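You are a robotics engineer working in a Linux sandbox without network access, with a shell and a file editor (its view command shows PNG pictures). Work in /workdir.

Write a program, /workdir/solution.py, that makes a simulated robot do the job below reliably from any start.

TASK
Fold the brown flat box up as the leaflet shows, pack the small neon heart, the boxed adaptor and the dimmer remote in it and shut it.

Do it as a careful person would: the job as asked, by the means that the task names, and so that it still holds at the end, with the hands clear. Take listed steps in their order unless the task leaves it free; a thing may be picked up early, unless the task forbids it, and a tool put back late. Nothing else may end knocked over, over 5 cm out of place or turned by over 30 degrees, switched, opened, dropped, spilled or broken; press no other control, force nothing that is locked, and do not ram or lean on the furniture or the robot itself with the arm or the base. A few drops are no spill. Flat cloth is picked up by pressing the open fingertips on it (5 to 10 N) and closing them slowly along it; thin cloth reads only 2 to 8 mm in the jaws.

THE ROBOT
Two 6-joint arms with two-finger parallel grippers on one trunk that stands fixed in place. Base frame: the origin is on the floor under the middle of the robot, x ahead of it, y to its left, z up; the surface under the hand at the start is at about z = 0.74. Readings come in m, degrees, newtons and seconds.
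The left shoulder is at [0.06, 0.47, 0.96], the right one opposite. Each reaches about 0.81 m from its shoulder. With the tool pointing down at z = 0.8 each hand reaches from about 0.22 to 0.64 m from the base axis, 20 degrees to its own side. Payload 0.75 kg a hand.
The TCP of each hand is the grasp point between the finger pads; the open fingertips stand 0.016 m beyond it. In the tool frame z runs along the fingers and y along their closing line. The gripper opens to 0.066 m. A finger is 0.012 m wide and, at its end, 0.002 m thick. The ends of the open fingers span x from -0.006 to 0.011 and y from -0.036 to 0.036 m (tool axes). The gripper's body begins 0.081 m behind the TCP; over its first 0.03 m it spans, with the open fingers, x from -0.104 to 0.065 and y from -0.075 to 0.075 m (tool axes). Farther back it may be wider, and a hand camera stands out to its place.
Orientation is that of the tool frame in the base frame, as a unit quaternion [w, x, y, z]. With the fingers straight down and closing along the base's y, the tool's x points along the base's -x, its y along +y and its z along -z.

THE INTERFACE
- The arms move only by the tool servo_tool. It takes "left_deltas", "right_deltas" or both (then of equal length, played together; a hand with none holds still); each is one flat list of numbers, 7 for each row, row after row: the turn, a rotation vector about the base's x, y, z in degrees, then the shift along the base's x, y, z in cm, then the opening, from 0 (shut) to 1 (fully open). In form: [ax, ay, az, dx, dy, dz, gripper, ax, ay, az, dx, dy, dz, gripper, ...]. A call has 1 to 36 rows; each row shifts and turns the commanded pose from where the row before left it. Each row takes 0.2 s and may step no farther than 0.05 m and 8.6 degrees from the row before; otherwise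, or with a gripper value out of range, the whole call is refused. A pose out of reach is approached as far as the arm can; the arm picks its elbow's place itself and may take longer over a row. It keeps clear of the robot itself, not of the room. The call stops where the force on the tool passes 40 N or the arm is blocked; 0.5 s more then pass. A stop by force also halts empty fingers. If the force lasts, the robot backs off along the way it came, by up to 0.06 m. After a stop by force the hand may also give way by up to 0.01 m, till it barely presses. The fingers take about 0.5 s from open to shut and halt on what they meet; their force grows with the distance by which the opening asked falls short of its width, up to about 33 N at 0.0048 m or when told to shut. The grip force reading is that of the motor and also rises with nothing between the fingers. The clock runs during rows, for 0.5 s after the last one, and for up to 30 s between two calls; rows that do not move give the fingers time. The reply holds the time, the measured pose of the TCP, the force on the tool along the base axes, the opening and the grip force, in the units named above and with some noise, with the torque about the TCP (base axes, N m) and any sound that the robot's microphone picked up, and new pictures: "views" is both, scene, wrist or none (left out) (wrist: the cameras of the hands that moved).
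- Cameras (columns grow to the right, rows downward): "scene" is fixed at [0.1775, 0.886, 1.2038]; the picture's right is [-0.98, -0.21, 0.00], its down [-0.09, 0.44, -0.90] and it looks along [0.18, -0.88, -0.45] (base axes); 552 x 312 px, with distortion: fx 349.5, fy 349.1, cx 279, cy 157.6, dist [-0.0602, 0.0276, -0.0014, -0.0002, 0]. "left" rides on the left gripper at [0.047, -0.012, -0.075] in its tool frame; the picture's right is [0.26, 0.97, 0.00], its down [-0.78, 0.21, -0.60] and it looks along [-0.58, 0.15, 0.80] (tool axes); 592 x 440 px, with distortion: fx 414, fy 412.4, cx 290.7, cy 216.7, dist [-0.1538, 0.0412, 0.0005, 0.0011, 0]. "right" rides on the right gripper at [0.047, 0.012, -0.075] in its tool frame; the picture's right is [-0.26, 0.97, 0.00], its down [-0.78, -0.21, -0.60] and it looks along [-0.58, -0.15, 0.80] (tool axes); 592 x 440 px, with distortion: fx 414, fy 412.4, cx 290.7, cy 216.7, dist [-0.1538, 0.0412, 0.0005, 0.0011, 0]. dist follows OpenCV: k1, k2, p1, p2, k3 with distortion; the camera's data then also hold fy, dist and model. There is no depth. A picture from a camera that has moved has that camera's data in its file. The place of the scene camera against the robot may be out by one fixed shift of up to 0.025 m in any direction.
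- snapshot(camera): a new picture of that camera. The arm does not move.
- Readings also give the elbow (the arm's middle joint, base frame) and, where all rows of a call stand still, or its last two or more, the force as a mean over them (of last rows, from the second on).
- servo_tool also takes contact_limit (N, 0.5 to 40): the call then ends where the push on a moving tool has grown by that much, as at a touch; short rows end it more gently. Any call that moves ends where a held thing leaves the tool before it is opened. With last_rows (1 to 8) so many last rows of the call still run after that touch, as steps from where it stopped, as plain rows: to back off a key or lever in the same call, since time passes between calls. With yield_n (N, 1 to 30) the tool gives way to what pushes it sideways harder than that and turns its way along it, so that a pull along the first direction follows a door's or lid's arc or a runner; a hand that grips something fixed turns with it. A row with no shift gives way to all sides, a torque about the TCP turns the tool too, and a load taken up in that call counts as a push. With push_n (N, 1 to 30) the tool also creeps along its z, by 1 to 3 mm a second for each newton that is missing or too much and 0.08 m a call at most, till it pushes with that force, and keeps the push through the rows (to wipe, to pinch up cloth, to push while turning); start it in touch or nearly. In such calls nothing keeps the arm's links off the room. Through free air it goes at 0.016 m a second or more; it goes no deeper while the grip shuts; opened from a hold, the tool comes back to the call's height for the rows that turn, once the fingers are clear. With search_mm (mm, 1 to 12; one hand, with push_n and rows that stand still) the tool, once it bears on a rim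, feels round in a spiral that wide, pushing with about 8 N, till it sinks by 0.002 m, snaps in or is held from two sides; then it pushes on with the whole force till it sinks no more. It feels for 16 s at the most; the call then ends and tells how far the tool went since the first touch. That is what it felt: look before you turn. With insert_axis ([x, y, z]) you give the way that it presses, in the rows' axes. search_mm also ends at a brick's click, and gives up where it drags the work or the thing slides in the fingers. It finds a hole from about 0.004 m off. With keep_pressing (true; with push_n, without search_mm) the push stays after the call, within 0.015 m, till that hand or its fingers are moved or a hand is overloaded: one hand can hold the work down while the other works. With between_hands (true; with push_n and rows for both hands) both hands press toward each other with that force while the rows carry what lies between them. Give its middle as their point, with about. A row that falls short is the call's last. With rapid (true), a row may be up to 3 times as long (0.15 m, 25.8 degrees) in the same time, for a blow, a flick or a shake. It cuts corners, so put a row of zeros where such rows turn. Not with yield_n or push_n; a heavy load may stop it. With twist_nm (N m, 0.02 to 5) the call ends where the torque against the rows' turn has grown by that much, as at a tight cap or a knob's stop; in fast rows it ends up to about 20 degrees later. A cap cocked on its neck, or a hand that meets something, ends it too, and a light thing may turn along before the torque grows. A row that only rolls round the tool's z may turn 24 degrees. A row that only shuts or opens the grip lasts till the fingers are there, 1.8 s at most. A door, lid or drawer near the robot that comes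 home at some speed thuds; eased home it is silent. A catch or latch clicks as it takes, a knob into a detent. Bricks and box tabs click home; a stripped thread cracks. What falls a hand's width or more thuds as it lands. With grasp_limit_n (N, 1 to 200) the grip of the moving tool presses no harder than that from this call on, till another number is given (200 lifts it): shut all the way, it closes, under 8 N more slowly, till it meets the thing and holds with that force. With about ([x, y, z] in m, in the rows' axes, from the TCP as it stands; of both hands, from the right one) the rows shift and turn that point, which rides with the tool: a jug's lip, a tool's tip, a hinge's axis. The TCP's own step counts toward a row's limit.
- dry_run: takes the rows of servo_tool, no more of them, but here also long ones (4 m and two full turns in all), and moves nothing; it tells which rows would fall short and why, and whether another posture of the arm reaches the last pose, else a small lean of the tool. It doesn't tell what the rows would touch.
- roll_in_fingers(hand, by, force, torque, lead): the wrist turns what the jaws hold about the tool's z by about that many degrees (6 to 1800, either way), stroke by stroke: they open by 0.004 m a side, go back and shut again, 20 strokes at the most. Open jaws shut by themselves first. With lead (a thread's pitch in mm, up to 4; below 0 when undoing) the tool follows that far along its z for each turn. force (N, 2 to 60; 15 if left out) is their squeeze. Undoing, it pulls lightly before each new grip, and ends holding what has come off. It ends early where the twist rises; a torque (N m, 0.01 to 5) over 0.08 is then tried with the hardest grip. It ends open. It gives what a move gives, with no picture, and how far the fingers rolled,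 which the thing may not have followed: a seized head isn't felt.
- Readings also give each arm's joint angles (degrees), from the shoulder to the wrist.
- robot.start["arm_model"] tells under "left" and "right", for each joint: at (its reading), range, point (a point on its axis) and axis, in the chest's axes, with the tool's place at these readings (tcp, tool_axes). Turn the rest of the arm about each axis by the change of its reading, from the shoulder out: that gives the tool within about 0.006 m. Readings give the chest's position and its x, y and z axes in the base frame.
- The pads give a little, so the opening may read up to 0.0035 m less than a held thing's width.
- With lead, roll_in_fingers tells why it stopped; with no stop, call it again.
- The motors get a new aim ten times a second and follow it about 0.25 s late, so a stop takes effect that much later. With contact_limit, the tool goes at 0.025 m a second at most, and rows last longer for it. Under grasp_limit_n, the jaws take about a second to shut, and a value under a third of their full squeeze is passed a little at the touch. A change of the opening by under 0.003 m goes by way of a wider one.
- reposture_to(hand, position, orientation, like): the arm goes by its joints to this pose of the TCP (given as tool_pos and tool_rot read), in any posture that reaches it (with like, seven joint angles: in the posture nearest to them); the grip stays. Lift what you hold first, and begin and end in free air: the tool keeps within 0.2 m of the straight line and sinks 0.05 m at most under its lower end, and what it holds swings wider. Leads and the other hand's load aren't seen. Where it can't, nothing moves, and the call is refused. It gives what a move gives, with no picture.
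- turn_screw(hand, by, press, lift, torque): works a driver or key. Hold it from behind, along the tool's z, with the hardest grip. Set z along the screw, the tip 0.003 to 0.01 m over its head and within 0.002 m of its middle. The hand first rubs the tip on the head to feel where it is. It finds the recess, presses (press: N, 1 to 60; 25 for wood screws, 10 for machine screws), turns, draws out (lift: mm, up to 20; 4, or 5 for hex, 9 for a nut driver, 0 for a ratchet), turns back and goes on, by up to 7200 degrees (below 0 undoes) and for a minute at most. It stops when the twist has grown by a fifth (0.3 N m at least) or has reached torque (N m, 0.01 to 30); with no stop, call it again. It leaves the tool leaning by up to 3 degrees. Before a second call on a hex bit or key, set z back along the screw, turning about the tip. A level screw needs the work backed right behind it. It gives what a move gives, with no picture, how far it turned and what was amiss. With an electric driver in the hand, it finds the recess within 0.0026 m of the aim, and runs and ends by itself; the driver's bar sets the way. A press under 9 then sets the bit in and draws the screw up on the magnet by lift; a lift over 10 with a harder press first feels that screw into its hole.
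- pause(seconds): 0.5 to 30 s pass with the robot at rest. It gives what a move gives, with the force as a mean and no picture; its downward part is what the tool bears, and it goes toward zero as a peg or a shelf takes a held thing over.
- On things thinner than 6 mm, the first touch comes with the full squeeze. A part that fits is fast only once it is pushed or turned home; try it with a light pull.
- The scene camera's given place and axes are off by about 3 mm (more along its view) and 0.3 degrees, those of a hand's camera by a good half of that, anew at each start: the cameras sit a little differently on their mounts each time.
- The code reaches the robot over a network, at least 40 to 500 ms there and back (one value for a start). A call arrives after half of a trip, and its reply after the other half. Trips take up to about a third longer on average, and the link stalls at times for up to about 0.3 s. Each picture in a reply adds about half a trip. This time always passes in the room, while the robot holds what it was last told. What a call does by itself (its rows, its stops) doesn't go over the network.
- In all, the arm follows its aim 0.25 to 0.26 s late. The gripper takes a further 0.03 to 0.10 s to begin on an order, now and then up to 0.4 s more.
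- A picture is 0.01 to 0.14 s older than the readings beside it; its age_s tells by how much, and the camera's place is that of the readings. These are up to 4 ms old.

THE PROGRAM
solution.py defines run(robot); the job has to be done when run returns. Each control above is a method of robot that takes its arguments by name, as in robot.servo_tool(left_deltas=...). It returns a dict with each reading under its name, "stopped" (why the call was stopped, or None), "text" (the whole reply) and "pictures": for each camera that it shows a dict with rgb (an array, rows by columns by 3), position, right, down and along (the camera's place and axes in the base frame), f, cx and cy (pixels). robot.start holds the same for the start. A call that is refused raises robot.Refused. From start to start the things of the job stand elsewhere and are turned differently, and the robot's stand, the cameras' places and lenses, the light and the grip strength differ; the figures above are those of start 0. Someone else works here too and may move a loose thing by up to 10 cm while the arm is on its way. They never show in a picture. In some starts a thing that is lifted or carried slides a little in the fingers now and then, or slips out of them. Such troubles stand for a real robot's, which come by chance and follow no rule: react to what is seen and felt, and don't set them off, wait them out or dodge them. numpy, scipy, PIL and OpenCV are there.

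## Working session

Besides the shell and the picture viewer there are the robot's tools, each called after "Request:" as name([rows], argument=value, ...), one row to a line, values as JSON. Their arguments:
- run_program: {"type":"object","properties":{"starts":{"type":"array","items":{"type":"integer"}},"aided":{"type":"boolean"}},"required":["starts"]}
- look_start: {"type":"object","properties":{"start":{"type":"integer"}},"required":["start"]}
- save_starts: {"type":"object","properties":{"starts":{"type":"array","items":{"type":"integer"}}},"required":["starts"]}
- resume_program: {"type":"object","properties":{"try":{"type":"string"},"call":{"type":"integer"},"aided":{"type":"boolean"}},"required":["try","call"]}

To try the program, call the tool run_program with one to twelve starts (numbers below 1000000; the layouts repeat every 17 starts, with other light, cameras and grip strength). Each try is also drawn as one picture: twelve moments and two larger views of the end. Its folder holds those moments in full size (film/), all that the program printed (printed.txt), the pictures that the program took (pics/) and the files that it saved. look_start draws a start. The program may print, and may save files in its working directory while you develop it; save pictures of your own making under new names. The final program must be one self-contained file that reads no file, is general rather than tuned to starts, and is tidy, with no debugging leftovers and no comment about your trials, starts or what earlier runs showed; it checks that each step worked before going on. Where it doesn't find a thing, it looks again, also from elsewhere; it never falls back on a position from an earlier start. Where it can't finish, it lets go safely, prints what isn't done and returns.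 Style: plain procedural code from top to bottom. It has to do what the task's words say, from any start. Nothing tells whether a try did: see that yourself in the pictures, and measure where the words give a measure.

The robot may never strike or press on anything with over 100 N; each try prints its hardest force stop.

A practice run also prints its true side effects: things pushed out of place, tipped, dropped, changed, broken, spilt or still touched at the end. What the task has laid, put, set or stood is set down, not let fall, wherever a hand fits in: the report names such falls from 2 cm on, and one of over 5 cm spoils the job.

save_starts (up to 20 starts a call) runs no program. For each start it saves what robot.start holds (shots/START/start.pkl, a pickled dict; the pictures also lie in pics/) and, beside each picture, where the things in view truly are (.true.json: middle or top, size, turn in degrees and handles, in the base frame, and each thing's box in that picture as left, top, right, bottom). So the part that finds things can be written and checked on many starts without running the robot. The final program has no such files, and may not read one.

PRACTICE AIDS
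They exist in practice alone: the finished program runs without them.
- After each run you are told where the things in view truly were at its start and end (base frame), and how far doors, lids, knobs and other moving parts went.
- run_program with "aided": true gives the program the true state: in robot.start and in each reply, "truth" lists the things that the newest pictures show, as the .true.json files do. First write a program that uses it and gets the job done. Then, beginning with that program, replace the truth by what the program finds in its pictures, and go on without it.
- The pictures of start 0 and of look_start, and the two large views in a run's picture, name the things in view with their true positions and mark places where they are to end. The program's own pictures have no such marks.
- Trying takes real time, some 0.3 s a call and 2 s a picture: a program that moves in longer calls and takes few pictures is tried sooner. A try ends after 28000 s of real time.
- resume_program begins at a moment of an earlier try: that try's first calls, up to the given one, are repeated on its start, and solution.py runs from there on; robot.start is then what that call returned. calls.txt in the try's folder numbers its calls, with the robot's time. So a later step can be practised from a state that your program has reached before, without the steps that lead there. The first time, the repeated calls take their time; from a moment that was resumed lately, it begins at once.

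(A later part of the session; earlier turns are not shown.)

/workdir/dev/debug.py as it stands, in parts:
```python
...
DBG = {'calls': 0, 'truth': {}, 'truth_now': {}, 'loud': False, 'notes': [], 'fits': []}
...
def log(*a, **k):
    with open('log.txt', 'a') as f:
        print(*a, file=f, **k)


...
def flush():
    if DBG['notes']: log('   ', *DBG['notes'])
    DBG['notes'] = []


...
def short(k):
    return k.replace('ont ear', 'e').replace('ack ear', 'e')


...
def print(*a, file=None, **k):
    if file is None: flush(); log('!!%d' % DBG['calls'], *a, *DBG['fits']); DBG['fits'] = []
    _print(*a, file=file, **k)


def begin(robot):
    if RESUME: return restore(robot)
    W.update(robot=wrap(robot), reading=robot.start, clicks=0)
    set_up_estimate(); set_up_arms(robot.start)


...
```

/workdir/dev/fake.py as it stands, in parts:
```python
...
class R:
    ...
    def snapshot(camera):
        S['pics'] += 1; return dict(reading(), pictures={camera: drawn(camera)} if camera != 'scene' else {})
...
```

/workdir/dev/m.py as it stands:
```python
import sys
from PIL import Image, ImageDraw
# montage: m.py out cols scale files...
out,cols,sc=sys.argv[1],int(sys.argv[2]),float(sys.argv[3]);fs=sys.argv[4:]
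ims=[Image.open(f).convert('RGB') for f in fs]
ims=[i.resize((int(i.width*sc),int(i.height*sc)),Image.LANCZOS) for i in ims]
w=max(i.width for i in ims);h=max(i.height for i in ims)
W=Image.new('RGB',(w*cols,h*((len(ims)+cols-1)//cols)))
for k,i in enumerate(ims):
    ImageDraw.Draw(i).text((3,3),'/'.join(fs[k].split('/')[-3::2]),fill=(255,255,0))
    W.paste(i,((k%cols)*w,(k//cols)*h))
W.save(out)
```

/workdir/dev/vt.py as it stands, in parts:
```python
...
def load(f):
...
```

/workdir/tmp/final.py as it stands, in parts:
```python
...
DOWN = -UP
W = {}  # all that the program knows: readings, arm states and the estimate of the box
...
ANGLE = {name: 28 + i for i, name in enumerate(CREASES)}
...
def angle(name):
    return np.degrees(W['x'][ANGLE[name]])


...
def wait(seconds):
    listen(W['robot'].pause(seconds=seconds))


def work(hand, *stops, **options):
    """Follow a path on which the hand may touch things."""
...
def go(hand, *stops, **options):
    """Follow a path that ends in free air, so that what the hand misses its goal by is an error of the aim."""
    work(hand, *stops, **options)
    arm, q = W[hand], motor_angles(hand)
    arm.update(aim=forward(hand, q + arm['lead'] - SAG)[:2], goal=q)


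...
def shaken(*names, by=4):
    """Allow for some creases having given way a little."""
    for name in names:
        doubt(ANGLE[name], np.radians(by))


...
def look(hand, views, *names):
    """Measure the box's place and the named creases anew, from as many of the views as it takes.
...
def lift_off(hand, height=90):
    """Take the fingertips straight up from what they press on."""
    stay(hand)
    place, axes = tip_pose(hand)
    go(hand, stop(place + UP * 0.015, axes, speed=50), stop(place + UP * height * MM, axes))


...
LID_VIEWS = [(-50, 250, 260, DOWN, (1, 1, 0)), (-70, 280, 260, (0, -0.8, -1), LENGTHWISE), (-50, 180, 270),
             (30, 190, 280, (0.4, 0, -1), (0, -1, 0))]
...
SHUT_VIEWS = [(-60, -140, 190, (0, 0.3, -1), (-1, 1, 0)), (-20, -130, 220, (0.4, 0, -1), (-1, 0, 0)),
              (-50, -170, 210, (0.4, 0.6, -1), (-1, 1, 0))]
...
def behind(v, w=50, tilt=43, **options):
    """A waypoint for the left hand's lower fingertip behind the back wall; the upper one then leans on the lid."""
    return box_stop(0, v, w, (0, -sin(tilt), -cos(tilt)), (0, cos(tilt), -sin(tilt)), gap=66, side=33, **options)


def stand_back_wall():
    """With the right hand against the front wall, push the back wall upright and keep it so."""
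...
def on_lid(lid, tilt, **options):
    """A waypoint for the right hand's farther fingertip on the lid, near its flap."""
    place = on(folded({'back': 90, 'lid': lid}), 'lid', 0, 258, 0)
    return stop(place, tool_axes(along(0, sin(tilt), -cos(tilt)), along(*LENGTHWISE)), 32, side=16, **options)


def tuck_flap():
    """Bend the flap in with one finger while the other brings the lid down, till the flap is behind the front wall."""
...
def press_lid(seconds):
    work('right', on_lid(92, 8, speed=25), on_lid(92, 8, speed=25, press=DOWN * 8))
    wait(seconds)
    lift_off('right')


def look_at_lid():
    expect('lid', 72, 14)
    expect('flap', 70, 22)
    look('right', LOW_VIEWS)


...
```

```bash
cd /workdir; cat dev/build.py; cat dev/final.py; grep -o '== 18 [0-9]* t[0-9]*' runs/078_start41/log.txt runs/078_start44/log.txt runs/078_start50/log.txt; tail -8 runs/078_start41/log.txt
cat > dev/x9.py <<'E'
import traceback
def both(tag):
    t = {}
    for cam in ('scene', 'right'):
        W['robot'].snapshot(camera=cam); t.update(DBG['truth_now'])
    flush()
    log('B%d' % DBG['calls'], tag, ' '.join('%s=%.1f' % (short(k), v['now']) for k, v in sorted(t.items()) if abs(v.get('now', 0)) > 2),
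        ' '.join('%s.z=%.4f' % (k, t[k]['centre'][2]) for k in ('lid', 'flap') if k in t), 'est', '%.1f %.1f %.1f' % (angle('back'), angle('lid'), angle('flap')))
def run(robot):
    begin(robot)
    try:
        shaken('back', 'lid', 'flap', by=4)
        look('left', LID_VIEWS, 'back', 'lid')
        stand_back_wall()
        look('right', SHUT_VIEWS, 'lid', 'flap'); both('stood')
        tuck_flap()
        press_lid(0.5)
        look_at_lid(); both('first press')
        go('right', on_lid(60, 8, swing=True))
        work('right', on_lid(92, 8, speed=25), on_lid(92, 8, speed=25, press=DOWN * 8)); wait(4); both('pressing')
        lift_off('right'); both('lifted')
        go('left', behind(110, 60), behind(150, 140)); both('left away')
        wait(3); shaken('back'); look_at_lid(); both('looked')
        wait(10); both('10 s')
        go('right', on_lid(60, 8, swing=True))
        work('right', on_lid(92, 8, speed=25), on_lid(92, 8, speed=25, press=DOWN * 8)); wait(4); both('pressing alone')
        lift_off('right'); both('lifted')
        wait(3); look_at_lid(); both('looked')
        wait(20); both('20 s')
    except Trouble as t: print('gave up', t)
    except Exception: print(traceback.format_exc()[-700:])
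E
python3 dev/build.py dev/x9.py runs/078_start41/ck_18.pkl
```

```text
"""build.py main.py [checkpoint.pkl | pic_NNN.pkl ...]: dev build of solution.py"""
import sys, glob, base64, zlib, pickle
t = ''.join(open(f).read() for f in sorted(glob.glob('src/[1-9]*.py'))).split('def run(')[0] + open('dev/debug.py').read()
states = []
for f in sys.argv[2:]:
    c = pickle.load(open(f, 'rb'))
    s, n = (c['W'], int(f.split('_')[-1][:-4])) if isinstance(c, dict) else c
    states.append((s, n)); print(f.split('/')[1], 'resume at call', n)
t += 'RESUME = %r\n' % (base64.b64encode(zlib.compress(pickle.dumps(states))).decode() if states else None)
t += open(sys.argv[1]).read()
open('solution.py', 'w').write(t); compile(t, 's', 'exec')
"""final.py [out]: the finished solution.py, without the development hooks"""
import glob, re, sys, ast
text = ''.join(open(f).read() for f in sorted(glob.glob('src/[1-9]*.py')))
text = ''.join(l for l in text.splitlines(True) if not re.match(r'\s*debug_\w+\(', l))
assert 'debug' not in text
tree = ast.parse(text)
used = {n.id for n in ast.walk(tree) if isinstance(n, ast.Name) and isinstance(n.ctx, ast.Load)}
for n in tree.body:
    names = [n.name] if isinstance(n, (ast.FunctionDef, ast.ClassDef)) else [m.id for t in getattr(n, 'targets', []) for m in ast.walk(t) if isinstance(m, ast.Name)]
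    for name in names:
        if name not in used and name != 'run': print('unused', name)
for f in ast.walk(tree):
    if isinstance(f, ast.FunctionDef):
        loads = {n.id for n in ast.walk(f) if isinstance(n, ast.Name) and isinstance(n.ctx, ast.Load)}
        stores = {n.id for n in ast.walk(f) if isinstance(n, ast.Name) and isinstance(n.ctx, ast.Store)} | {a.arg for a in f.args.args}
        for name in stores - loads - {'_'}: print('unused in', f.name, name)
print('long lines', [i + 1 for i, l in enumerate(text.splitlines()) if len(l) > 120])
open(sys.argv[1] if len(sys.argv) > 1 else 'solution.py', 'w').write(text)
print(len(text.splitlines()), 'lines')
import builtins, symtable
top = symtable.symtable(text, 's', 'exec'); known = {s.get_name() for s in top.get_symbols() if s.is_assigned() or s.is_imported()} | set(dir(builtins))
def walk(t):
    for s in t.get_symbols():
        if s.is_global() and s.get_name() not in known: print('undefined', s.get_name(), t.get_name())
    for c in t.get_children(): walk(c)
walk(top)
runs/078_start41/log.txt:== 18 458 t888
runs/078_start44/log.txt:== 18 464 t1024
runs/078_start50/log.txt:== 18 487 t978
S458 remote 0.85W (0.307 0.047 180)
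== 18 458 t888 >> shutting the box
L461 t894 (0.350 0.072 -0) back=38 lid=1 l238:1.00
L464 t900 (0.349 0.073 -0) r108:0.95
L472 t928 (0.350 0.071 -0) lid=50 flap=48 r169:1.00
L483 t950 (0.352 0.061 -1) r110:0.95
L492 t975 (0.351 0.058 -1) r118:0.96
== 99 492 t975 DONE
078_start41 resume at call 458
```

Request:
resume_program(try="078_start41", call=458, aided=true)

```text
start 41: the program ran to its end; ended at 1033 s after 69 calls; force stops 1, the hardest at 40 N; side effects: none; picture: runs/086_start41/film.png
truly, at the start (base frame, m): brown flat box middle [0.524, 0.222, 0.741], turned 4.0 degrees; small neon heart middle [0.595, -0.13, 0.749], turned -83.0 degrees; brown flat box inside top [0.524, 0.223, 0.743], turned 4.0 degrees; boxed adaptor middle [0.461, -0.067, 0.752], turned -85.0 degrees; dimmer remote middle [0.311, -0.088, 0.748], turned 136.0 degrees; brown flat box left side middle [0.401, 0.214, 0.741], turned to 0.0 degrees (shut 90.0, open 0.0); brown flat box left front ear middle [0.408, 0.106, 0.741], turned to -0.0 degrees (shut 90.0, open 0.0); brown flat box left back ear middle [0.394, 0.321, 0.741], turned to 0.0 degrees (shut 90.0, open 0.0); brown flat box front wall middle [0.531, 0.114, 0.741], turned to -0.0 degrees (shut 90.0, open 0.0); brown flat box wall top middle [0.533, 0.084, 0.741], turned to -0.0 degrees (shut 90.0, open 0.0); brown flat box inner wall middle [0.535, 0.054, 0.741], turned to -0.0 degrees (shut 90.0, open 0.0); brown flat box back wall middle [0.517, 0.33, 0.741], turned to -0.0 degrees (shut 90.0, open 0.0); blue light bar middle [0.3, -0.305, 0.749], turned -90.0 degrees; green light bar middle [0.345, -0.305, 0.749], turned -90.0 degrees; brown flat box left lid wing middle [0.398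, 0.428, 0.741], turned to 0.0 degrees (shut 90.0, open 0.0); pink light bar middle [0.39, -0.305, 0.749], turned -90.0 degrees
truly, at the end (base frame, m): brown flat box middle [0.351, 0.06, 0.741], turned -1.0 degrees; small neon heart middle [0.319, 0.099, 0.752], turned -92.0 degrees; boxed adaptor middle [0.39, 0.059, 0.755], turned -91.0 degrees; brown flat box wall top middle [0.35, -0.018, 0.794], turned to 91.4 degrees (shut 90.0, open 0.0); brown flat box lid flap middle [0.35, -0.01, 0.775], turned to 88.2 degrees (shut 90.0, open 0.0); brown flat box front wall middle [0.35, -0.021, 0.768], turned to 89.5 degrees (shut 90.0, open 0.0); brown flat box inner wall middle [0.35, -0.014, 0.768], turned to 87.8 degrees (shut 90.0, open 0.0); brown flat box right front ear middle [0.417, -0.019, 0.768], turned to 89.6 degrees (shut 90.0, open 0.0); brown flat box lid middle [0.352, 0.068, 0.796], turned to 91.3 degrees (shut 90.0, open 0.0); brown flat box left lid wing middle [0.259, 0.066, 0.776], turned to 88.0 degrees (shut 90.0, open 0.0); brown flat box left side middle [0.255, 0.062, 0.768], turned to 89.5 degrees (shut 90.0, open 0.0); brown flat box right lid wing middle [0.444, 0.062, 0.776], turned to 89.4 degrees (shut 90.0, open 0.0); brown flat box right side middle [0.448, 0.059, 0.768], turned to 89.5 degrees (shut 90.0, open 0.0); brown flat box left back ear middle [0.286, 0.14, 0.768], turned to 89.5 degrees (shut 90.0, open 0.0); brown flat box back wall middle [0.353, 0.143, 0.768], turned to 87.5 degrees (shut 90.0, open 0.0); blue light bar middle [0.3, -0.305, 0.749], turned -90.0 degrees
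truly, parts that move: brown flat box left side turns from 90 (shut) to 0 (open) degrees: 0 at the start, 0 to 142.1 on the way, 89.5 at the end; brown flat box left front ear turns from 90 (shut) to 0 (open) degrees: -0 at the start, -12.5 to 148.8 on the way, 89.6 at the end; brown flat box left back ear turns from 90 (shut) to 0 (open) degrees: 0 at the start, -12.7 to 149.4 on the way, 89.5 at the end; brown flat box front wall turns from 90 (shut) to 0 (open) degrees: -0 at the start, -3.3 to 90.9 on the way, 89.5 at the end; brown flat box wall top turns from 90 (shut) to 0 (open) degrees: -0 at the start, -0.1 to 97.6 on the way, 91.4 at the end; brown flat box inner wall turns from 90 (shut) to 0 (open) degrees: -0 at the start, -0 to 108.9 on the way, 87.8 at the end; brown flat box back wall turns from 90 (shut) to 0 (open) degrees: -0 at the start, -1.7 to 90.5 on the way, 87.5 at the end; brown flat box left lid wing turns from 90 (shut) to 0 (open) degrees: 0 at the start, 0 to 148.3 on the way, 88 at the end
```

```bash
cd /workdir; cat runs/086_start41/log.txt | cut -c1-330; cat runs/086_start41/moves.txt | cut -c1-110
```

```text
L461 t894 (0.351 0.072 -0) e(-3 0 -0) back=38/39 lid=1/-0 l239:1.00
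L464 t899 (0.349 0.073 -0) e(-5 1 -0) r106:0.95
T470 behind (0.354, 0.07, 0.741, 0.0, 0) back=90 be+=90 be-=90 flap=50 front=90 fre+=91 fre-=91 inner=88 lid=52 top=91 wing+=90
L473 t928 (0.350 0.072 0) e(-4 4 0) lid=51/51 flap=48/50 r178:0.99
B475 stood back=90.5 be+=90.1 be-=90.1 flap=49.5 inner=88.1 lid=51.4 side+=89.4 side-=89.4 top=91.1 wing+=89.5 wing-=88.1 lid.z=0.8420 flap.z=0.8850 est 91.3 50.6 47.6
T480 bent (0.355, 0.068, 0.741, 0.0, 0) back=90 be+=90 be-=90 flap=126 front=90 fre+=90 inner=88 lid=57 top=91 wing+=89 wing-=88
T482 in (0.355, 0.068, 0.741, 0.0, 0) back=90 be+=90 be-=90 flap=131 front=90 fre+=90 fre-=90 inner=88 lid=82 top=91 wing+=89
T484 let (0.353, 0.066, 0.741, 0.0, 0) back=89 be+=90 be-=90 flap=105 front=90 fre+=90 fre-=90 inner=88 lid=84 top=91 wing+=89
L489 t951 (0.352 0.064 -1) e(-1 -0 -1) flap=70/88 r112:0.98
B491 first press back=87.6 be+=89.5 be-=89.5 flap=87.5 front=89.5 fre+=89.6 inner=88.1 lid=92.2 side+=89.4 side-=89.4 top=91.1 wing+=89.4 wing-=88.1 lid.z=0.7950 flap.z=0.7730 est 91.3 87.4 70.0
B496 pressing back=87.6 be+=89.5 be-=89.5 flap=87.1 front=89.8 fre+=89.6 inner=88.0 lid=91.4 side+=89.5 side-=89.5 top=92.5 wing+=89.4 wing-=88.0 lid.z=0.7960 flap.z=0.7750 est 91.3 87.4 70.0
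B499 lifted back=87.5 be+=89.4 be-=89.4 flap=88.3 front=89.5 fre+=89.6 inner=88.0 lid=91.3 side+=89.5 side-=89.5 top=91.3 wing+=89.4 wing-=88.0 lid.z=0.7960 flap.z=0.7760 est 91.3 87.4 70.0
B502 left away back=87.5 be+=89.4 be-=89.4 flap=88.3 front=89.5 fre+=89.6 inner=88.0 lid=91.3 side+=89.5 side-=89.5 top=91.3 wing+=89.4 wing-=88.0 lid.z=0.7960 flap.z=0.7760 est 91.3 87.4 70.0
L506 t978 (0.350 0.061 -1) e(-2 -1 0) flap=70/88 r118:0.97
B508 looked back=87.5 be+=89.4 be-=89.4 flap=88.3 front=89.5 fre+=89.6 inner=88.0 lid=91.3 side+=89.5 side-=89.5 top=91.3 wing+=89.4 wing-=88.0 lid.z=0.7960 flap.z=0.7760 est 92.1 86.6 70.0
B511 10 s back=87.5 be+=89.4 be-=89.4 flap=88.3 front=89.5 fre+=89.6 inner=88.0 lid=91.3 side+=89.5 side-=89.5 top=91.3 wing+=89.4 wing-=88.0 lid.z=0.7960 flap.z=0.7760 est 92.1 86.6 70.0
B516 pressing alone back=87.5 be+=89.5 be-=89.5 flap=87.2 front=90.4 fre+=90.0 inner=87.9 lid=91.4 side+=89.5 side-=89.5 top=92.6 wing+=89.4 wing-=88.0 lid.z=0.7960 flap.z=0.7750 est 92.1 86.6 70.0
B519 lifted back=87.5 be+=89.5 be-=89.5 flap=88.2 front=89.5 fre+=89.6 inner=87.8 lid=91.3 side+=89.5 side-=89.5 top=91.4 wing+=89.4 wing-=88.0 lid.z=0.7960 flap.z=0.7750 est 92.1 86.6 70.0
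L522 t1011 (0.351 0.059 -1) e(-0 -1 -0) flap=70/88 r117:0.96
B524 looked back=87.5 be+=89.5 be-=89.5 flap=88.2 front=89.5 fre+=89.6 inner=87.8 lid=91.3 side+=89.5 side-=89.5 top=91.4 wing+=89.4 wing-=88.0 lid.z=0.7960 flap.z=0.7750 est 91.7 87.0 70.0
B527 20 s back=87.5 be-=89.5 flap=88.2 front=89.5 fre+=89.6 inner=87.8 lid=91.3 side+=89.5 side-=89.5 top=91.4 wing+=89.4 wing-=88.0 lid.z=0.7960 flap.z=0.7750 est 91.7 87.0 70.0
#459 t892 r [ -14.5 -322.   247.8] e[3.4 2.1 7.2] F[3. 2. 1.] w64.1 N0 
#460 t894 l [-51.9 250.6 261.5] e[-1.9  0.6  1.5] F[-1.  2. -1.] w66.0 N0 
#462 t896 l [-19.8 347.1 234.4] e[ 1.5 -0.8 -6.2] F[0. 0. 1.] w66.0 N0 
#463 t899 r [ -42.7 -106.4  132.7] e[-2.7 -1.4 -7.3] F[-3. -5. -0.] w64.1 N0 
#465 t903 l [ -2.  274.5  88.6] e[-2.   2.   0.6] F[1. 0. 1.] w66.0 N0 
#466 t910 r [ -2.5 -96.6  42.3] e[-2.5 -1.6  0.3] F[-2. -2.  2.] w64.1 N0 
#467 t911 r [  1.3 -87.   41.6] e[ 1.3 -1.  -0.4] F[-2. -3.  2.] w63.8 N0 
#468 t916 l [ 2.9 56.3 71.1] e[ 2.9 -2.5 -1.4] F[-1.  4.  2.] w65.8 N0 
#471 t924 r [   0.3 -167.7  173.7] e[0.3 2.3 3.7] F[ 3.  3. -1.] w64.1 N0 
#472 t928 r [ -59.6 -141.7  187.6] e[ 0.4 -1.7 -2.4] F[-2. -4. -1.] w64.1 N0 
#476 t932 r [ -1.3 -47.7 197.4] e[-1.3  0.7 -3.5] F[-3. -4. -0.] w49.9 N0 
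#477 t933 r [ -1.2 -46.8 175.9] e[-1.2 -2.  -0.3] F[1. 0. 2.] w49.9 N0 
#478 t934 r [  0.  -44.4 176.4] e[0.  0.5 0.2] F[-2. -4. -1.] w49.9 N0 
#479 t937 r [  3.7 -35.4 114.8] e[ 3.7 -2.2  0.7] F[ 0. -1.  4.] w32.4 N2 
#481 t939 r [  5.3 -44.8  60.7] e[ 5.3 -2.2  4.1] F[ 0. -3.  7.] w32.2 N1 
#483 t942 r [  1.1 -57.2  67.3] e[ 1.1 -0.4  2.8] F[-3. -3.  3.] w35.5 N8 
#485 t944 r [  1.8 -58.2  52.8] e[ 1.8 -0.7  3.3] F[ 3.  3. 17.] w36.0 N10 
#487 t947 r [ -0.3 -57.9 141.3] e[-2.1  0.4 -1.4] F[ 1.  0. -1.] w32.2 N0 
#488 t951 r [ -37.2 -128.8  118.2] e[2.8 1.2 8.2] F[ 1.  3. -2.] w63.6 N0 
#492 t956 r [  1.1 -44.1 107.7] e[ 1.1 -3.9 -7.5] F[-3. -4. -0.] w31.7 N0 
#493 t959 r [ -2.9 -55.4  54.4] e[-2.9  2.   4.9] F[ 2.  5. 20.] w31.0 N0 
#497 t966 r [ -4.2 -54.6 144.6] e[-1.4  1.3  0.2] F[-0.  0. -2.] w31.7 N0 
#500 t967 l [  2.1 122.9 162.5] e[ 2.1 -3.  -0. ] F[-0. -0. -2.] w66.0 N0 
#504 t974 l [-27.3 356.5 244.1] e[-2.2  0.4  3.4] F[ 0.  0. -2.] w66.0 N0 
#505 t978 r [ -38.5 -126.3  116.9] e[1.5 3.7 6.9] F[ 3.  2. -2.] w65.5 N0 
#512 t994 r [ -0.9 -46.1 107.7] e[-0.9 -5.9 -7.5] F[-2. -5.  0.] w31.4 N0 
#513 t997 r [ -2.  -53.8  54.2] e[-2.   3.6  4.7] F[-0.  1. 19.] w31.2 N0 
#517 t1004 r [ -2.6 -52.  145.6] e[-0.6  2.   1.5] F[ 1.  1. -2.] w31.4 N0 
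#521 t1011 r [ -40.  -127.2  116.4] e[-0.   2.8  6.4] F[ 3.  3. -2.] w63.6 N0 
```

```bash
cd /workdir; python3 dev/final.py; cmp solution.py tmp/final_085.py && echo restored; for s in 100 101 102 104 105 106 107 108 109 110 111; do echo "== $s: $(cat runs/085_start$s/printed.txt | tr '\n' '|')"; done; for s in 105 107 110; do echo $s $(ls runs/085_start$s/pics/*_right.png | xargs -n1 basename | sed 's/_right.png//' | awk '$1>380' | tr '\n' ' '); done; python3 - <<'E'
import pickle,glob,numpy as np,sys
sys.path.insert(0,'/workdir')
import importlib.util
spec=importlib.util.spec_from_file_location('s','/workdir/solution.py'); s=importlib.util.module_from_spec(spec); spec.loader.exec_module(s)
for f in sorted(glob.glob('runs/07[358]*/ck_99.pkl')+glob.glob('runs/08[234]*/ck_99.pkl')):
    W,n=pickle.load(open(f,'rb')); b,l=[np.degrees(W['x'][s.ANGLE[k]]) for k in ('back','lid')]
    print(f.split('/')[1],'%.1f %.1f sum %.1f'%(b,l,b+l),end=' | ')
E
```

```text
long lines []
1794 lines
restored
== 100: The box is folded, packed and shut.|
== 101: Once more, because the lid does not stay shut|The box is folded, packed and shut.|
== 102: The box is folded, packed and shut.|
== 104: The box is folded, packed and shut.|
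== 105: Once more, because the dimmer remote is not in the hand|The box is folded, packed and shut.|
== 106: The box is folded, packed and shut.|
== 107: Once more, because the neon heart is not in the hand|Once more, because the boxed adaptor is not where it was|Once more, because the lid does not stay shut|The box is folded, packed and shut.|
== 108: The box is folded, packed and shut.|
== 109: The box is folded, packed and shut.|
== 110: Once more, because the boxed adaptor is not in the hand|Once more, because the boxed adaptor is not in the hand|The box is folded, packed and shut.|
== 111: The box is folded, packed and shut.|
105 431 433 435 437 447 449 451 453 462 464 466 469 484 486 488 499 501 503 505 511 520 532 542
107 414 416 419 421 423 425 427 429 439 441 443 458 460 470 479 481 495 497 499 507 510 512 524 526 528 530 543 545 547 549 555 564 575 584 586
110 421 423 426 428 430 432 434 436 444 447 449 451 460 462 464 466 480 482 484 499 502 504 506 508 510 512 514 523 525 527 539 541 543 545 554 556 558 560 566 575 588 598
073_start1 89.8 88.7 sum 178.6 | 073_start12 90.6 88.3 sum 178.9 | 073_start15 88.9 89.9 sum 178.8 | 073_start16 91.1 86.9 sum 178.0 | 073_start9 89.6 89.1 sum 178.7 | 075_start17 90.8 87.9 sum 178.7 | 075_start19 89.2 89.6 sum 178.8 | 075_start20 90.4 88.3 sum 178.7 | 075_start23 89.6 89.1 sum 178.7 | 075_start25 91.4 87.2 sum 178.7 | 075_start30 90.4 88.4 sum 178.8 | 075_start31 90.0 88.7 sum 178.7 | 078_start35 89.4 89.4 sum 178.9 | 078_start38 90.2 88.6 sum 178.8 | 078_start41 91.2 87.6 sum 178.8 | 078_start43 90.0 88.9 sum 178.8 | 078_start44 89.8 88.9 sum 178.7 | 078_start45 89.8 89.0 sum 178.8 | 078_start46 90.3 88.6 sum 178.8 | 078_start49 89.8 89.1 sum 178.9 | 078_start50 90.1 88.7 sum 178.8 | 082_start51 89.9 88.9 sum 178.8 | 082_start53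 90.1 88.7 sum 178.8 | 082_start54 90.8 88.1 sum 178.9 | 082_start55 90.2 88.6 sum 178.8 | 082_start56 88.8 90.0 sum 178.8 | 082_start57 88.5 90.4 sum 178.9 | 082_start59 90.3 88.5 sum 178.8 | 082_start61 90.6 88.2 sum 178.8 | 082_start62 89.9 89.1 sum 179.0 | 082_start64 89.0 89.8 sum 178.8 | 082_start65 89.4 89.4 sum 178.8 | 
```

```bash
cd /workdir; grep -l "stay shut" runs/*/log.txt; A=runs/085_start105/pics; B=runs/085_start107/pics; C=runs/085_start110/pics; python3 dev/m.py tmp/m1.png 6 0.5 $A/{464,466,469,484,486,488}_right.png $B/{441,443,458,460,470,479}_right.png $B/{481,495,497,499,507,510}_right.png $C/{464,466,480,482,484,499}_right.png $C/{502,504,514,523,525,527}_right.png; for s in 105 107 110; do echo == $s; awk '$2>840' runs/085_start$s/calls.txt | awk '{printf "%s:%s%s ", $1, $2, substr($4,1,2)}' | cut -c1-1500; echo; done
```

```text
== 105
406:841.5se 407:843.3se 408:844.8se 409:844.9sn 410:846.5se 411:846.8sn 412:850.4se 413:850.6sn 414:857.4se 415:857.6sn 416:859.5se 417:860.4se 418:861.3se 419:862.8se 420:865.3se 421:866.2se 422:867.9se 423:869.0se 424:870.5se 425:872.1se 426:873.3se 427:875.4se 428:877.5se 429:880.6se 430:880.8sn 431:884.4se 432:884.6sn 433:891.2se 434:891.4sn 435:893.1se 436:894.0se 437:895.5se 438:897.4se 439:901.1se 440:903.6se 441:905.1se 442:906.9se 443:910.2se 444:910.4sn 445:912.1se 446:912.3sn 447:913.9se 448:914.1sn 449:915.7se 450:915.9sn 451:919.7se 452:921.7se 453:921.8sn 454:924.3se 455:927.4se 456:927.6sn 457:931.5se 458:938.6se 459:939.9se 460:944.6se 461:950.3pa 462:952.6se 463:957.1se 464:957.2sn 465:960.4se 466:961.3se 467:962.2se 468:965.6se 469:967.9se 470:970.5se 471:971.4se 472:973.1se 473:974.3pa 474:976.1se 475:979.8se 476:980.0sn 477:984.4se 478:988.1se 479:992.8pa 480:994.5se 481:996.0se 482:999.7pa 483:1002.1se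 484:1005.8se 485:1006.0sn 486:1007.4se 487:1009.1se 488:1010.5se 489:1011.4se 490:1013.1se 491:1016.8se 

== 107
377:843.7se 378:844.8se 379:845.8se 380:847.6se 381:848.8se 382:851.9se 383:853.5se 384:855.9se 385:856.2sn 386:860.1se 387:860.4sn 388:864.5se 389:864.7sn 390:866.5se 391:867.5se 392:869.1se 393:870.7se 394:873.8se 395:874.8se 396:875.7se 397:877.5se 398:878.9se 399:879.9se 400:881.7se 401:885.1se 402:888.3se 403:888.6sn 404:892.5se 405:892.8sn 406:899.6se 407:901.1se 408:902.1se 409:903.1se 410:904.9se 411:906.1se 412:909.1se 413:910.7se 414:912.7se 415:913.0sn 416:916.5se 417:918.0se 418:919.1se 419:920.9se 420:922.0se 421:924.6se 422:926.2se 423:927.9se 424:928.3sn 425:930.9se 426:931.1sn 427:935.8se 428:939.0se 429:939.3sn 430:941.5se 431:943.1se 432:944.3se 433:945.6se 434:947.4se 435:949.5se 436:949.7sn 437:954.5se 438:957.6se 439:957.9sn 440:962.9se 441:963.1sn 442:967.2se 443:967.4sn 444:968.6se 445:970.4se 446:971.8se 447:972.9se 448:974.6se 449:978.2se 450:981.4se 451:981.6sn 452:986.5se 453:986.8sn 454:990.9se 455:991.1sn 456:993.5se 457:994.5se 458:995.5se 459:996.4se 460:998.2se 461:999.8se 462:1002.8se 463:1005.2se 464:1007.0se 465:1008.7se 466:1010.3se 467:1010.5sn 468:1013.2se 469:1013.5sn 470:1018.2se 471:1018.5sn 472:1023.3se 473:1023.6sn 474:1025.5se 475:1026.4se 476:1027.4se 477:1028.3se 478:1029.9se 479:1031.6se 480:1036.9se 481:1039.4se 482:1040.8se 483:1042.6se 484:1046.0se 485:1046.3sn 486:1049.0se 487:1049.2sn 488:1051.8se 489:1052.1sn 490:1054.7se 491:1054.9sn 492:1059.8se 493:1061.8se 494:1062.0sn 495:1064.6se 496:1067.7se 497:1068.1sn 498:1071.8se

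== 110
429:841.6se 430:841.7sn 431:845.1se 432:845.2sn 433:847.3se 434:848.1se 435:848.9se 436:850.4se 437:852.3se 438:854.5se 439:856.5se 440:857.3se 441:858.9se 442:860.0se 443:861.4se 444:863.0se 445:866.2se 446:869.1se 447:869.2sn 448:872.9se 449:873.0sn 450:874.5se 451:874.5sn 452:876.8se 453:876.9sn 454:878.8se 455:878.9sn 456:880.8se 457:880.9sn 458:882.4se 459:882.4sn 460:887.3se 461:887.4sn 462:888.5se 463:889.5se 464:890.3se 465:891.9se 466:892.9se 467:894.3se 468:895.7se 469:899.0se 470:899.1sn 471:902.8se 472:902.8sn 473:906.2se 474:906.3sn 475:908.3se 476:909.1se 477:909.9se 478:911.5se 479:913.6se 480:917.4se 481:919.6se 482:921.1se 483:922.7se 484:924.1se 485:924.2sn 486:925.6se 487:925.6sn 488:929.2se 489:929.3sn 490:932.8se 491:932.8sn 492:934.4se 493:935.9se 494:937.7se 495:941.3se 496:943.5se 497:944.9se 498:946.5se 499:949.8se 500:949.9sn 501:951.3se 502:951.4sn 503:952.8se 504:952.9sn 505:954.4se 506:954.5sn 507:958.1se 508:959.9se 509:960.0sn 510:962.2se 511:965.2se 512:965.3sn 513:968.8se 514:975.8se 515:977.1se 516:981.8se 517:987.3pa 518:989.5se 519:993.9se 520:994.0sn 521:996.9se 522:997.7se 523:998.5se 524:1002.7se 525:1003.5se 526:1005.5se 527:1008.6se 528:1010.2se 529:1011.3pa 530:1012.1se 531:1013.5se 532:1017.3se 533:1017.4sn 534:1022.0se 535:1025.5se 536:1030.1pa 537:1031.7se 538:1033.0se 539:1036.7pa 540:1038.8se 541:1042.4se 542:1042.5sn 543:1044.0se 544:1045.5se 545:1046.7se 546:1047.6se 547:1049.1se 548:1052.6se 
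```

View /workdir/tmp/m1.png

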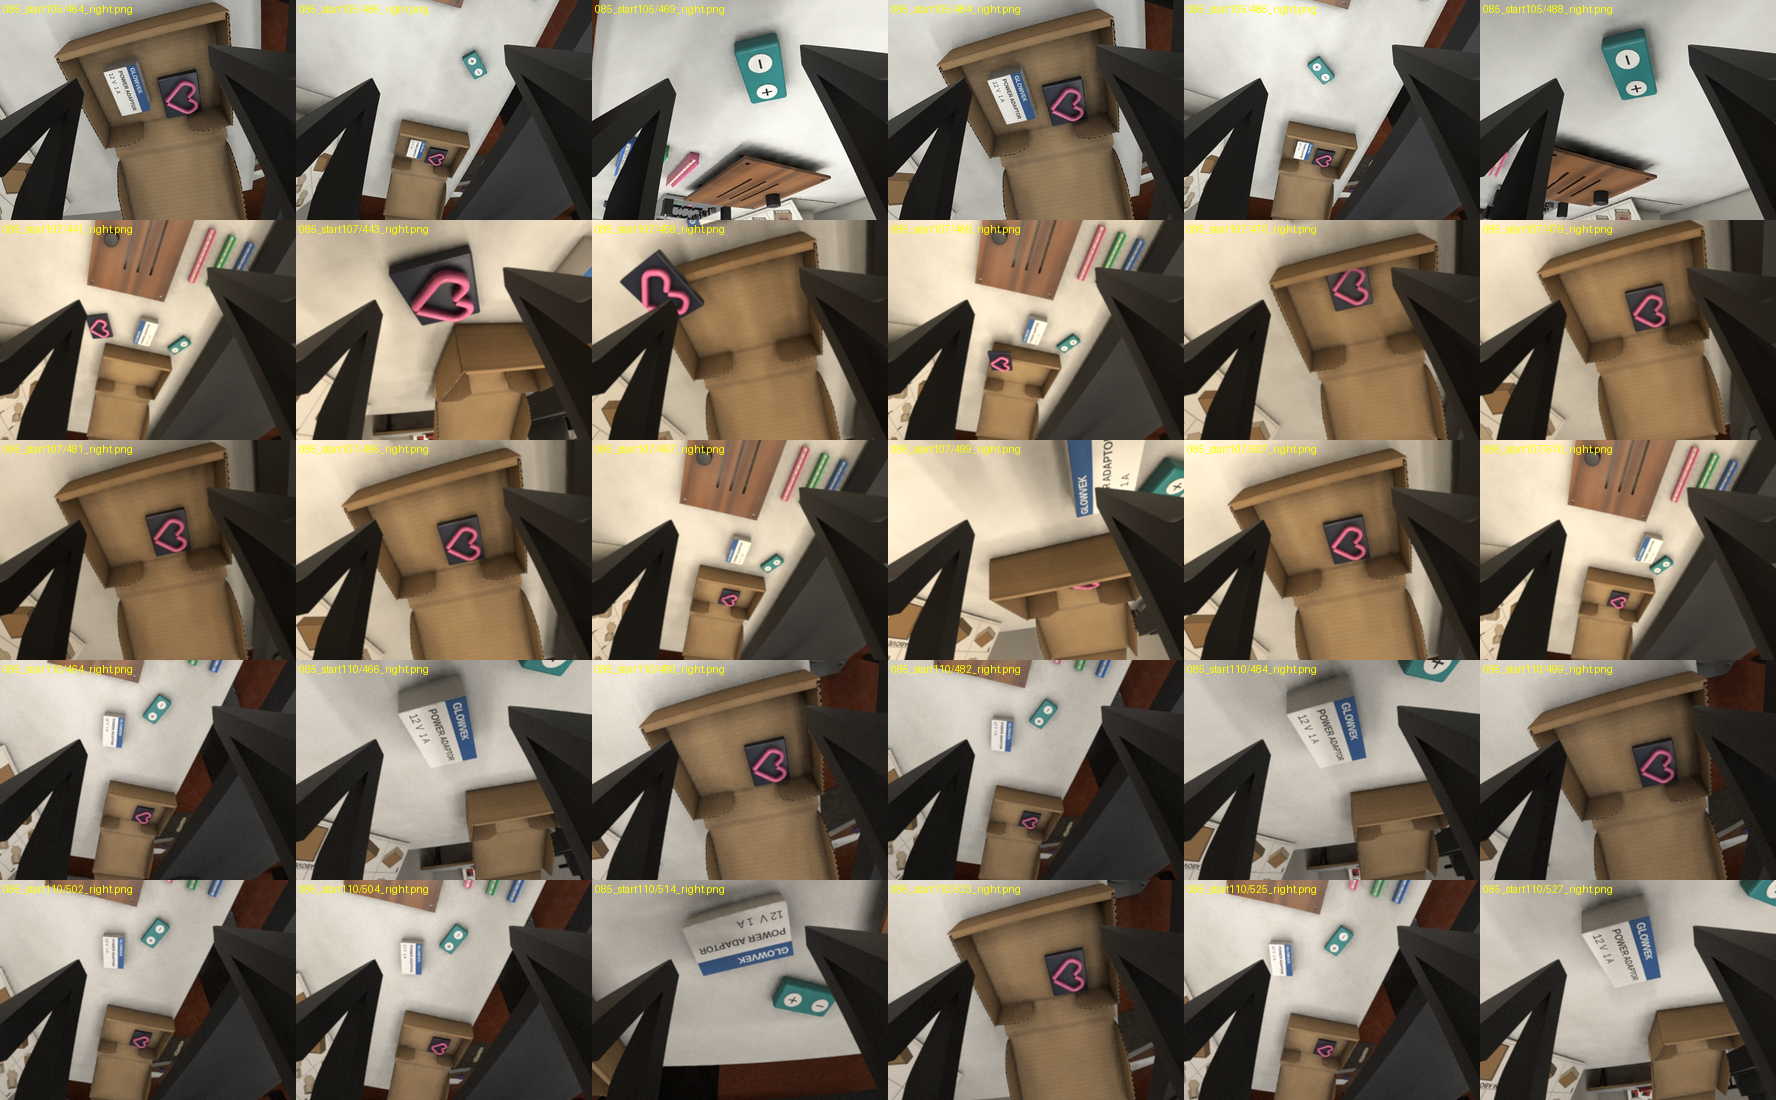

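```bash
cd /workdir; grep -h -B2 "not in the hand" runs/07[358]*/log.txt runs/08[234]*/log.txt | cut -c1-200; echo; grep -ho "jaws [0-9.]* jaws [0-9.]*" runs/07[58]*/log.txt runs/08[234]*/log.txt | awk '{printf "%s/%s ", $2,$4}'; echo; awk '$1>=408 && $1<=447' runs/085_start110/calls.txt | awk '{printf "%s:%s%s ", $1, $2, substr($4,1,2)}'; echo; grep -h -A14 "S40[0-9] daptor" runs/082_start51/log.txt | head -5; sed -n '/^#38[0-9]/p;/^#39[0-9]/p;/^#40[0-3]/p' runs/082_start51/moves.txt | cut -c1-150
```

```text
#447 t1022 r [ 186.3 -234.6   78.4] e[ 219.3 -272.6    1.4] F[-4. -5.  1.] w0.0 N15  stopped in row 8 (right hand): the held thing left the tool; the commanded pose is now the measured one
    jaws 0.0
!!448 Once more, because the neon heart is not in the hand
--
S424 remote 0.82W (0.324 -0.145 77)
    jaws 0.0
!!428 Once more, because the dimmer remote is not in the hand
--
#394 t764 r [ 146.5 -191.6   84. ] e[ 179.5 -229.6    4. ] F[-0. -0. -1.] w20.4 N0 stopped in row 8 (right hand): the held thing left the tool; the commanded pose is now the measured one
    jaws 0.0
!!395 Once more, because the neon heart is not in the hand
--
S407  heart 0.79W (0.531 -0.147 16)
    jaws 0.0
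!!411 Once more, because the neon heart is not in the hand
--
S422 daptor 0.74W (0.466 -0.166 96)
    jaws 0.0
!!426 Once more, because the boxed adaptor is not in the hand

1.9/1.9 1.9/1.9 1.9/1.9 20.6/8.4 1.9/2.3 1.9/1.9 8.6/8.6 57.2/57.2 45.2/45.2 33.0/33.0 1.8/1.8 1.8/1.8 1.8/1.8 2.0/2.2 2.0/1.8 8.5/8.5 57.3/57.3 45.2/45.2 33.0/33.0 1.9/1.9 1.9/1.9 1.9/1.9 1.9/2.4 1.9/1.9 8.4/8.4 57.4/57.4 45.4/45.1 33.1/33.1 2.0/2.0 2.0/2.0 2.0/2.0 18.7/9.4 2.0/3.1 2.0/2.0 8.6/8.6 57.3/57.3 45.2/45.2 33.1/33.1 2.2/2.6 2.2/2.2 1.9/1.9 22.6/21.4 19.9/16.8 2.2/2.4 2.2/1.9 8.9/8.6 57.1/57.1 45.4/45.1 33.1/33.1 2.0/2.0 2.0/2.0 2.0/2.0 21.2/18.3 2.0/2.3 2.0/2.0 8.7/8.7 57.1/57.1 45.2/45.2 33.1/33.1 2.1/2.5 2.1/2.1 2.1/2.0 22.7/21.8 19.4/15.5 2.1/3.4 2.1/2.0 8.8/8.8 57.2/57.2 45.3/45.3 33.1/33.1 2.0/2.4 2.0/2.0 2.0/2.0 9.7/8.4 2.0/2.4 2.0/2.0 8.8/8.6 57.2/57.2 45.3/45.1 33.0/33.0 1.9/2.1 1.9/1.9 1.9/1.9 20.5/19.5 18.9/18.6 1.9/2.4 1.9/1.9 8.6/8.6 57.3/57.3 45.1/45.1 33.0/33.0 1.7/1.7 1.7/1.7 1.7/1.7 18.2/12.9 2.0/2.0 1.7/1.7 8.6/8.6 57.1/57.1 45.2/45.2 33.0/33.0 1.8/1.8 1.8/2.0 1.8/1.8 19.8/18.7 16.9/14.3 9.5/8.4 1.8/2.0 1.8/1.8 8.6/8.6 57.2/57.2 45.3/45.3 33.0/33.0 2.2/2.2 2.2/2.2 2.2/1.9 22.4/21.9 20.3/20.0 19.7/18.9 37.0/34.0 31.3/8.6 8.6/8.6 8.6/8.6 8.6/8.4 1.9/1.9 1.9/1.9 1.9/1.9 21.1/19.7 17.3/12.0 1.9/2.2 1.9/1.9 8.6/8.6 57.1/57.1 45.1/45.1 33.1/33.1 2.2/2.2 2.2/2.2 2.2/2.2 22.0/20.2 16.9/14.0 2.2/2.2 2.2/2.2 8.6/8.6 57.2/57.2 45.4/45.4 33.1/33.1 1.9/1.9 1.9/1.9 1.9/1.9 19.4/18.7 18.0/17.3 16.8/16.3 1.9/2.2 1.9/1.9 8.6/8.6 57.1/57.1 45.1/45.1 33.1/33.1 1.9/1.9 1.9/1.9 1.9/1.9 19.5/18.0 15.8/13.0 1.9/1.9 1.9/1.9 8.7/8.7 57.3/57.3 45.3/45.3 33.2/33.2 1.8/1.8 1.8/1.8 1.8/1.8 20.2/19.4 19.1/18.4 16.6/16.2 1.8/2.2 1.8/1.8 8.6/8.6 57.2/57.2 45.4/45.4 33.1/33.1 2.0/2.0 2.0/2.0 2.0/2.0 21.1/20.8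 19.5/18.2 13.9/9.2 2.0/2.0 2.0/2.0 8.6/8.6 57.1/57.1 45.2/45.2 33.0/33.0 1.8/1.8 1.8/1.9 1.8/1.8 18.1/8.3 1.9/1.9 1.9/1.9 8.5/8.5 1.9/1.8 1.9/1.9 57.3/57.3 45.1/45.1 33.0/33.0 1.9/1.9 1.9/1.9 1.9/1.9 2.1/2.1 1.9/2.1 8.6/8.6 57.1/57.1 45.1/45.1 33.0/33.0 1.8/1.8 1.8/1.8 1.8/1.8 1.8/1.8 1.8/1.8 8.4/8.4 57.3/57.3 45.3/45.3 33.0/33.0 2.0/2.0 2.0/2.0 2.0/2.0 2.0/2.0 2.0/2.0 8.5/8.5 57.1/57.1 45.2/45.2 33.0/33.0 2.0/2.0 2.0/2.0 2.0/2.0 2.0/2.2 2.0/2.0 8.6/8.6 57.1/57.1 45.2/45.2 32.9/32.9 1.8/1.8 1.8/1.8 1.8/1.8 1.8/2.0 1.8/1.8 8.6/8.6 57.4/57.2 45.3/45.3 33.0/33.0 2.0/2.0 2.0/2.0 2.0/2.0 2.0/2.0 2.0/2.0 8.7/8.7 57.1/57.1 45.2/45.2 33.1/33.1 2.1/2.1 2.1/2.1 2.1/2.1 2.3/2.3 2.1/2.1 8.7/8.7 57.3/57.3 45.3/45.3 33.1/33.1 2.0/2.0 2.0/2.0 2.0/2.0 2.0/2.0 2.0/2.0 8.4/8.4 57.2/57.2 45.2/45.2 32.8/32.8 1.9/1.9 1.9/1.9 1.9/1.9 1.9/2.2 1.9/1.9 8.9/8.5 57.3/57.3 45.1/45.1 32.9/32.9 1.9/1.9 1.9/1.9 1.9/1.9 1.9/1.9 1.9/1.9 8.6/8.6 57.3/57.3 45.4/45.4 33.0/33.0 2.0/2.0 2.0/2.0 2.0/2.0 2.0/2.0 2.0/2.0 8.7/8.7 57.4/57.4 45.1/45.1 33.0/33.0 2.0/2.0 2.0/2.0 2.0/2.0 2.0/2.2 2.2/2.0 8.6/8.6 57.1/57.1 45.2/45.2 32.9/32.9 57.2/57.2 
408:807.4se 409:807.5sn 410:808.9se 411:809.0sn 412:812.6se 413:812.7sn 414:816.1se 415:816.2sn 416:818.2se 417:819.8se 418:821.6se 419:823.6se 420:826.0se 421:826.8se 422:828.3se 423:829.3se 424:830.1se 425:831.7se 426:834.9se 427:837.9se 428:838.0sn 429:841.6se 430:841.7sn 431:845.1se 432:845.2sn 433:847.3se 434:848.1se 435:848.9se 436:850.4se 437:852.3se 438:854.5se 439:856.5se 440:857.3se 441:858.9se 442:860.0se 443:861.4se 444:863.0se 445:866.2se 446:869.1se 447:869.2sn 
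S403 daptor 0.78W (0.394 0.092 268)
== 16 403 t878 >> packing the dimmer remote
L405 t880 (0.353 0.087 -1) r172:0.99
S407 remote 0.76W (0.281 -0.181 69)
S409 remote 0.81W (0.282 -0.180 249)
#380 t841 r [-36.   36.1  74.7] e[-3.  -1.9 -5.3] F[-3. -5.  1.] w57.1 N22 
#381 t843 r [-30.   38.6   4.5] e[3.  0.6 4.5] F[-4. -5.  4.] w57.1 N22 
#382 t845 r [-27.1  38.7   5. ] e[2.9 0.1 0.6] F[-2. -4.  0.] w65.1 N0 
#383 t846 r [-26.   38.7  89.4] e[ 4.   0.2 -0.1] F[-0.  0. -2.] w65.1 N0 
#384 t848 r [-14.  -98.1 183.5] e[1.  1.9 3.5] F[4. 4. 0.] w65.1 N0 
#386 t850 r [-13.9 -99.8 181.2] e[1.1 0.2 1.2] F[3. 6. 1.] w65.1 N0 
#388 t854 r [ 100.3 -441.7  338.9] e[0.8 1.2 8.6] F[3. 2. 2.] w65.1 N0 
#390 t858 r [  10.9 -351.1   63.4] e[-4.  -0.9 -2.3] F[ 0. -0.  1.] w65.1 N0 
#392 t861 r [  14.3 -296.2   39.5] e[ 3.3  0.7 -0.5] F[-2. -2.  0.] w62.2 N0 
#393 t862 r [   7.6 -296.2   41.7] e[-3.4  0.6  1.7] F[ 2.  2. -1.] w62.2 N0 
#394 t863 r [  12.7 -296.5   38.4] e[ 1.7  0.3 -1.6] F[-2. -2.  1.] w62.2 N0 
#395 t864 r [  11.9 -297.3   42.6] e[ 0.9 -0.4  2.6] F[ 3.  1. -2.] w62.2 N0 
#396 t866 r [   7.  -299.1    1.2] e[-4.  -2.2 -2.8] F[-3. -4.  8.] w61.5 N0 
#397 t868 r [   9.6 -298.9    1.1] e[-1.4 -2.  -2.9] F[-1. -2.  5.] w45.1 N23 
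#398 t872 r [37.5 -3.6 65.5] e[ -2.5  -5.6 -14.5] F[-2. -4. -0.] w45.1 N23 
#399 t874 r [40.8  2.6  4.7] e[0.8 0.6 4.7] F[-4. -6.  4.] w45.1 N24 
#400 t875 r [41.6  4.6  4.7] e[0.8 2.1 0. ] F[2. 3. 1.] w53.3 N1 
#401 t877 r [41.1  3.9 90.1] e[0.3 1.3 0.5] F[-0. -0. -2.] w53.1 N0 
#402 t878 r [-12.8 -97.  183.9] e[2.2 3.  4. ] F[3. 5. 1.] w65.9 N0 
```

```bash
cd /workdir; B=runs/085_start107/pics; C=runs/085_start110/pics; python3 dev/m.py tmp/m1.png 3 0.9 $B/{458,470,575}_right.png $C/{466,484,527}_right.png; ls $C | grep png | sed -n '/46[0-9]/,/53[0-9]/p' | tr '\n' ' '
```

```text
460_right.png 462_right.png 464_right.png 466_right.png 480_right.png 482_right.png 484_right.png 499_right.png 502_right.png 504_right.png 506_right.png 508_right.png 510_right.png 512_right.png 514_right.png 523_right.png 525_right.png 527_right.png 539_right.png 
```

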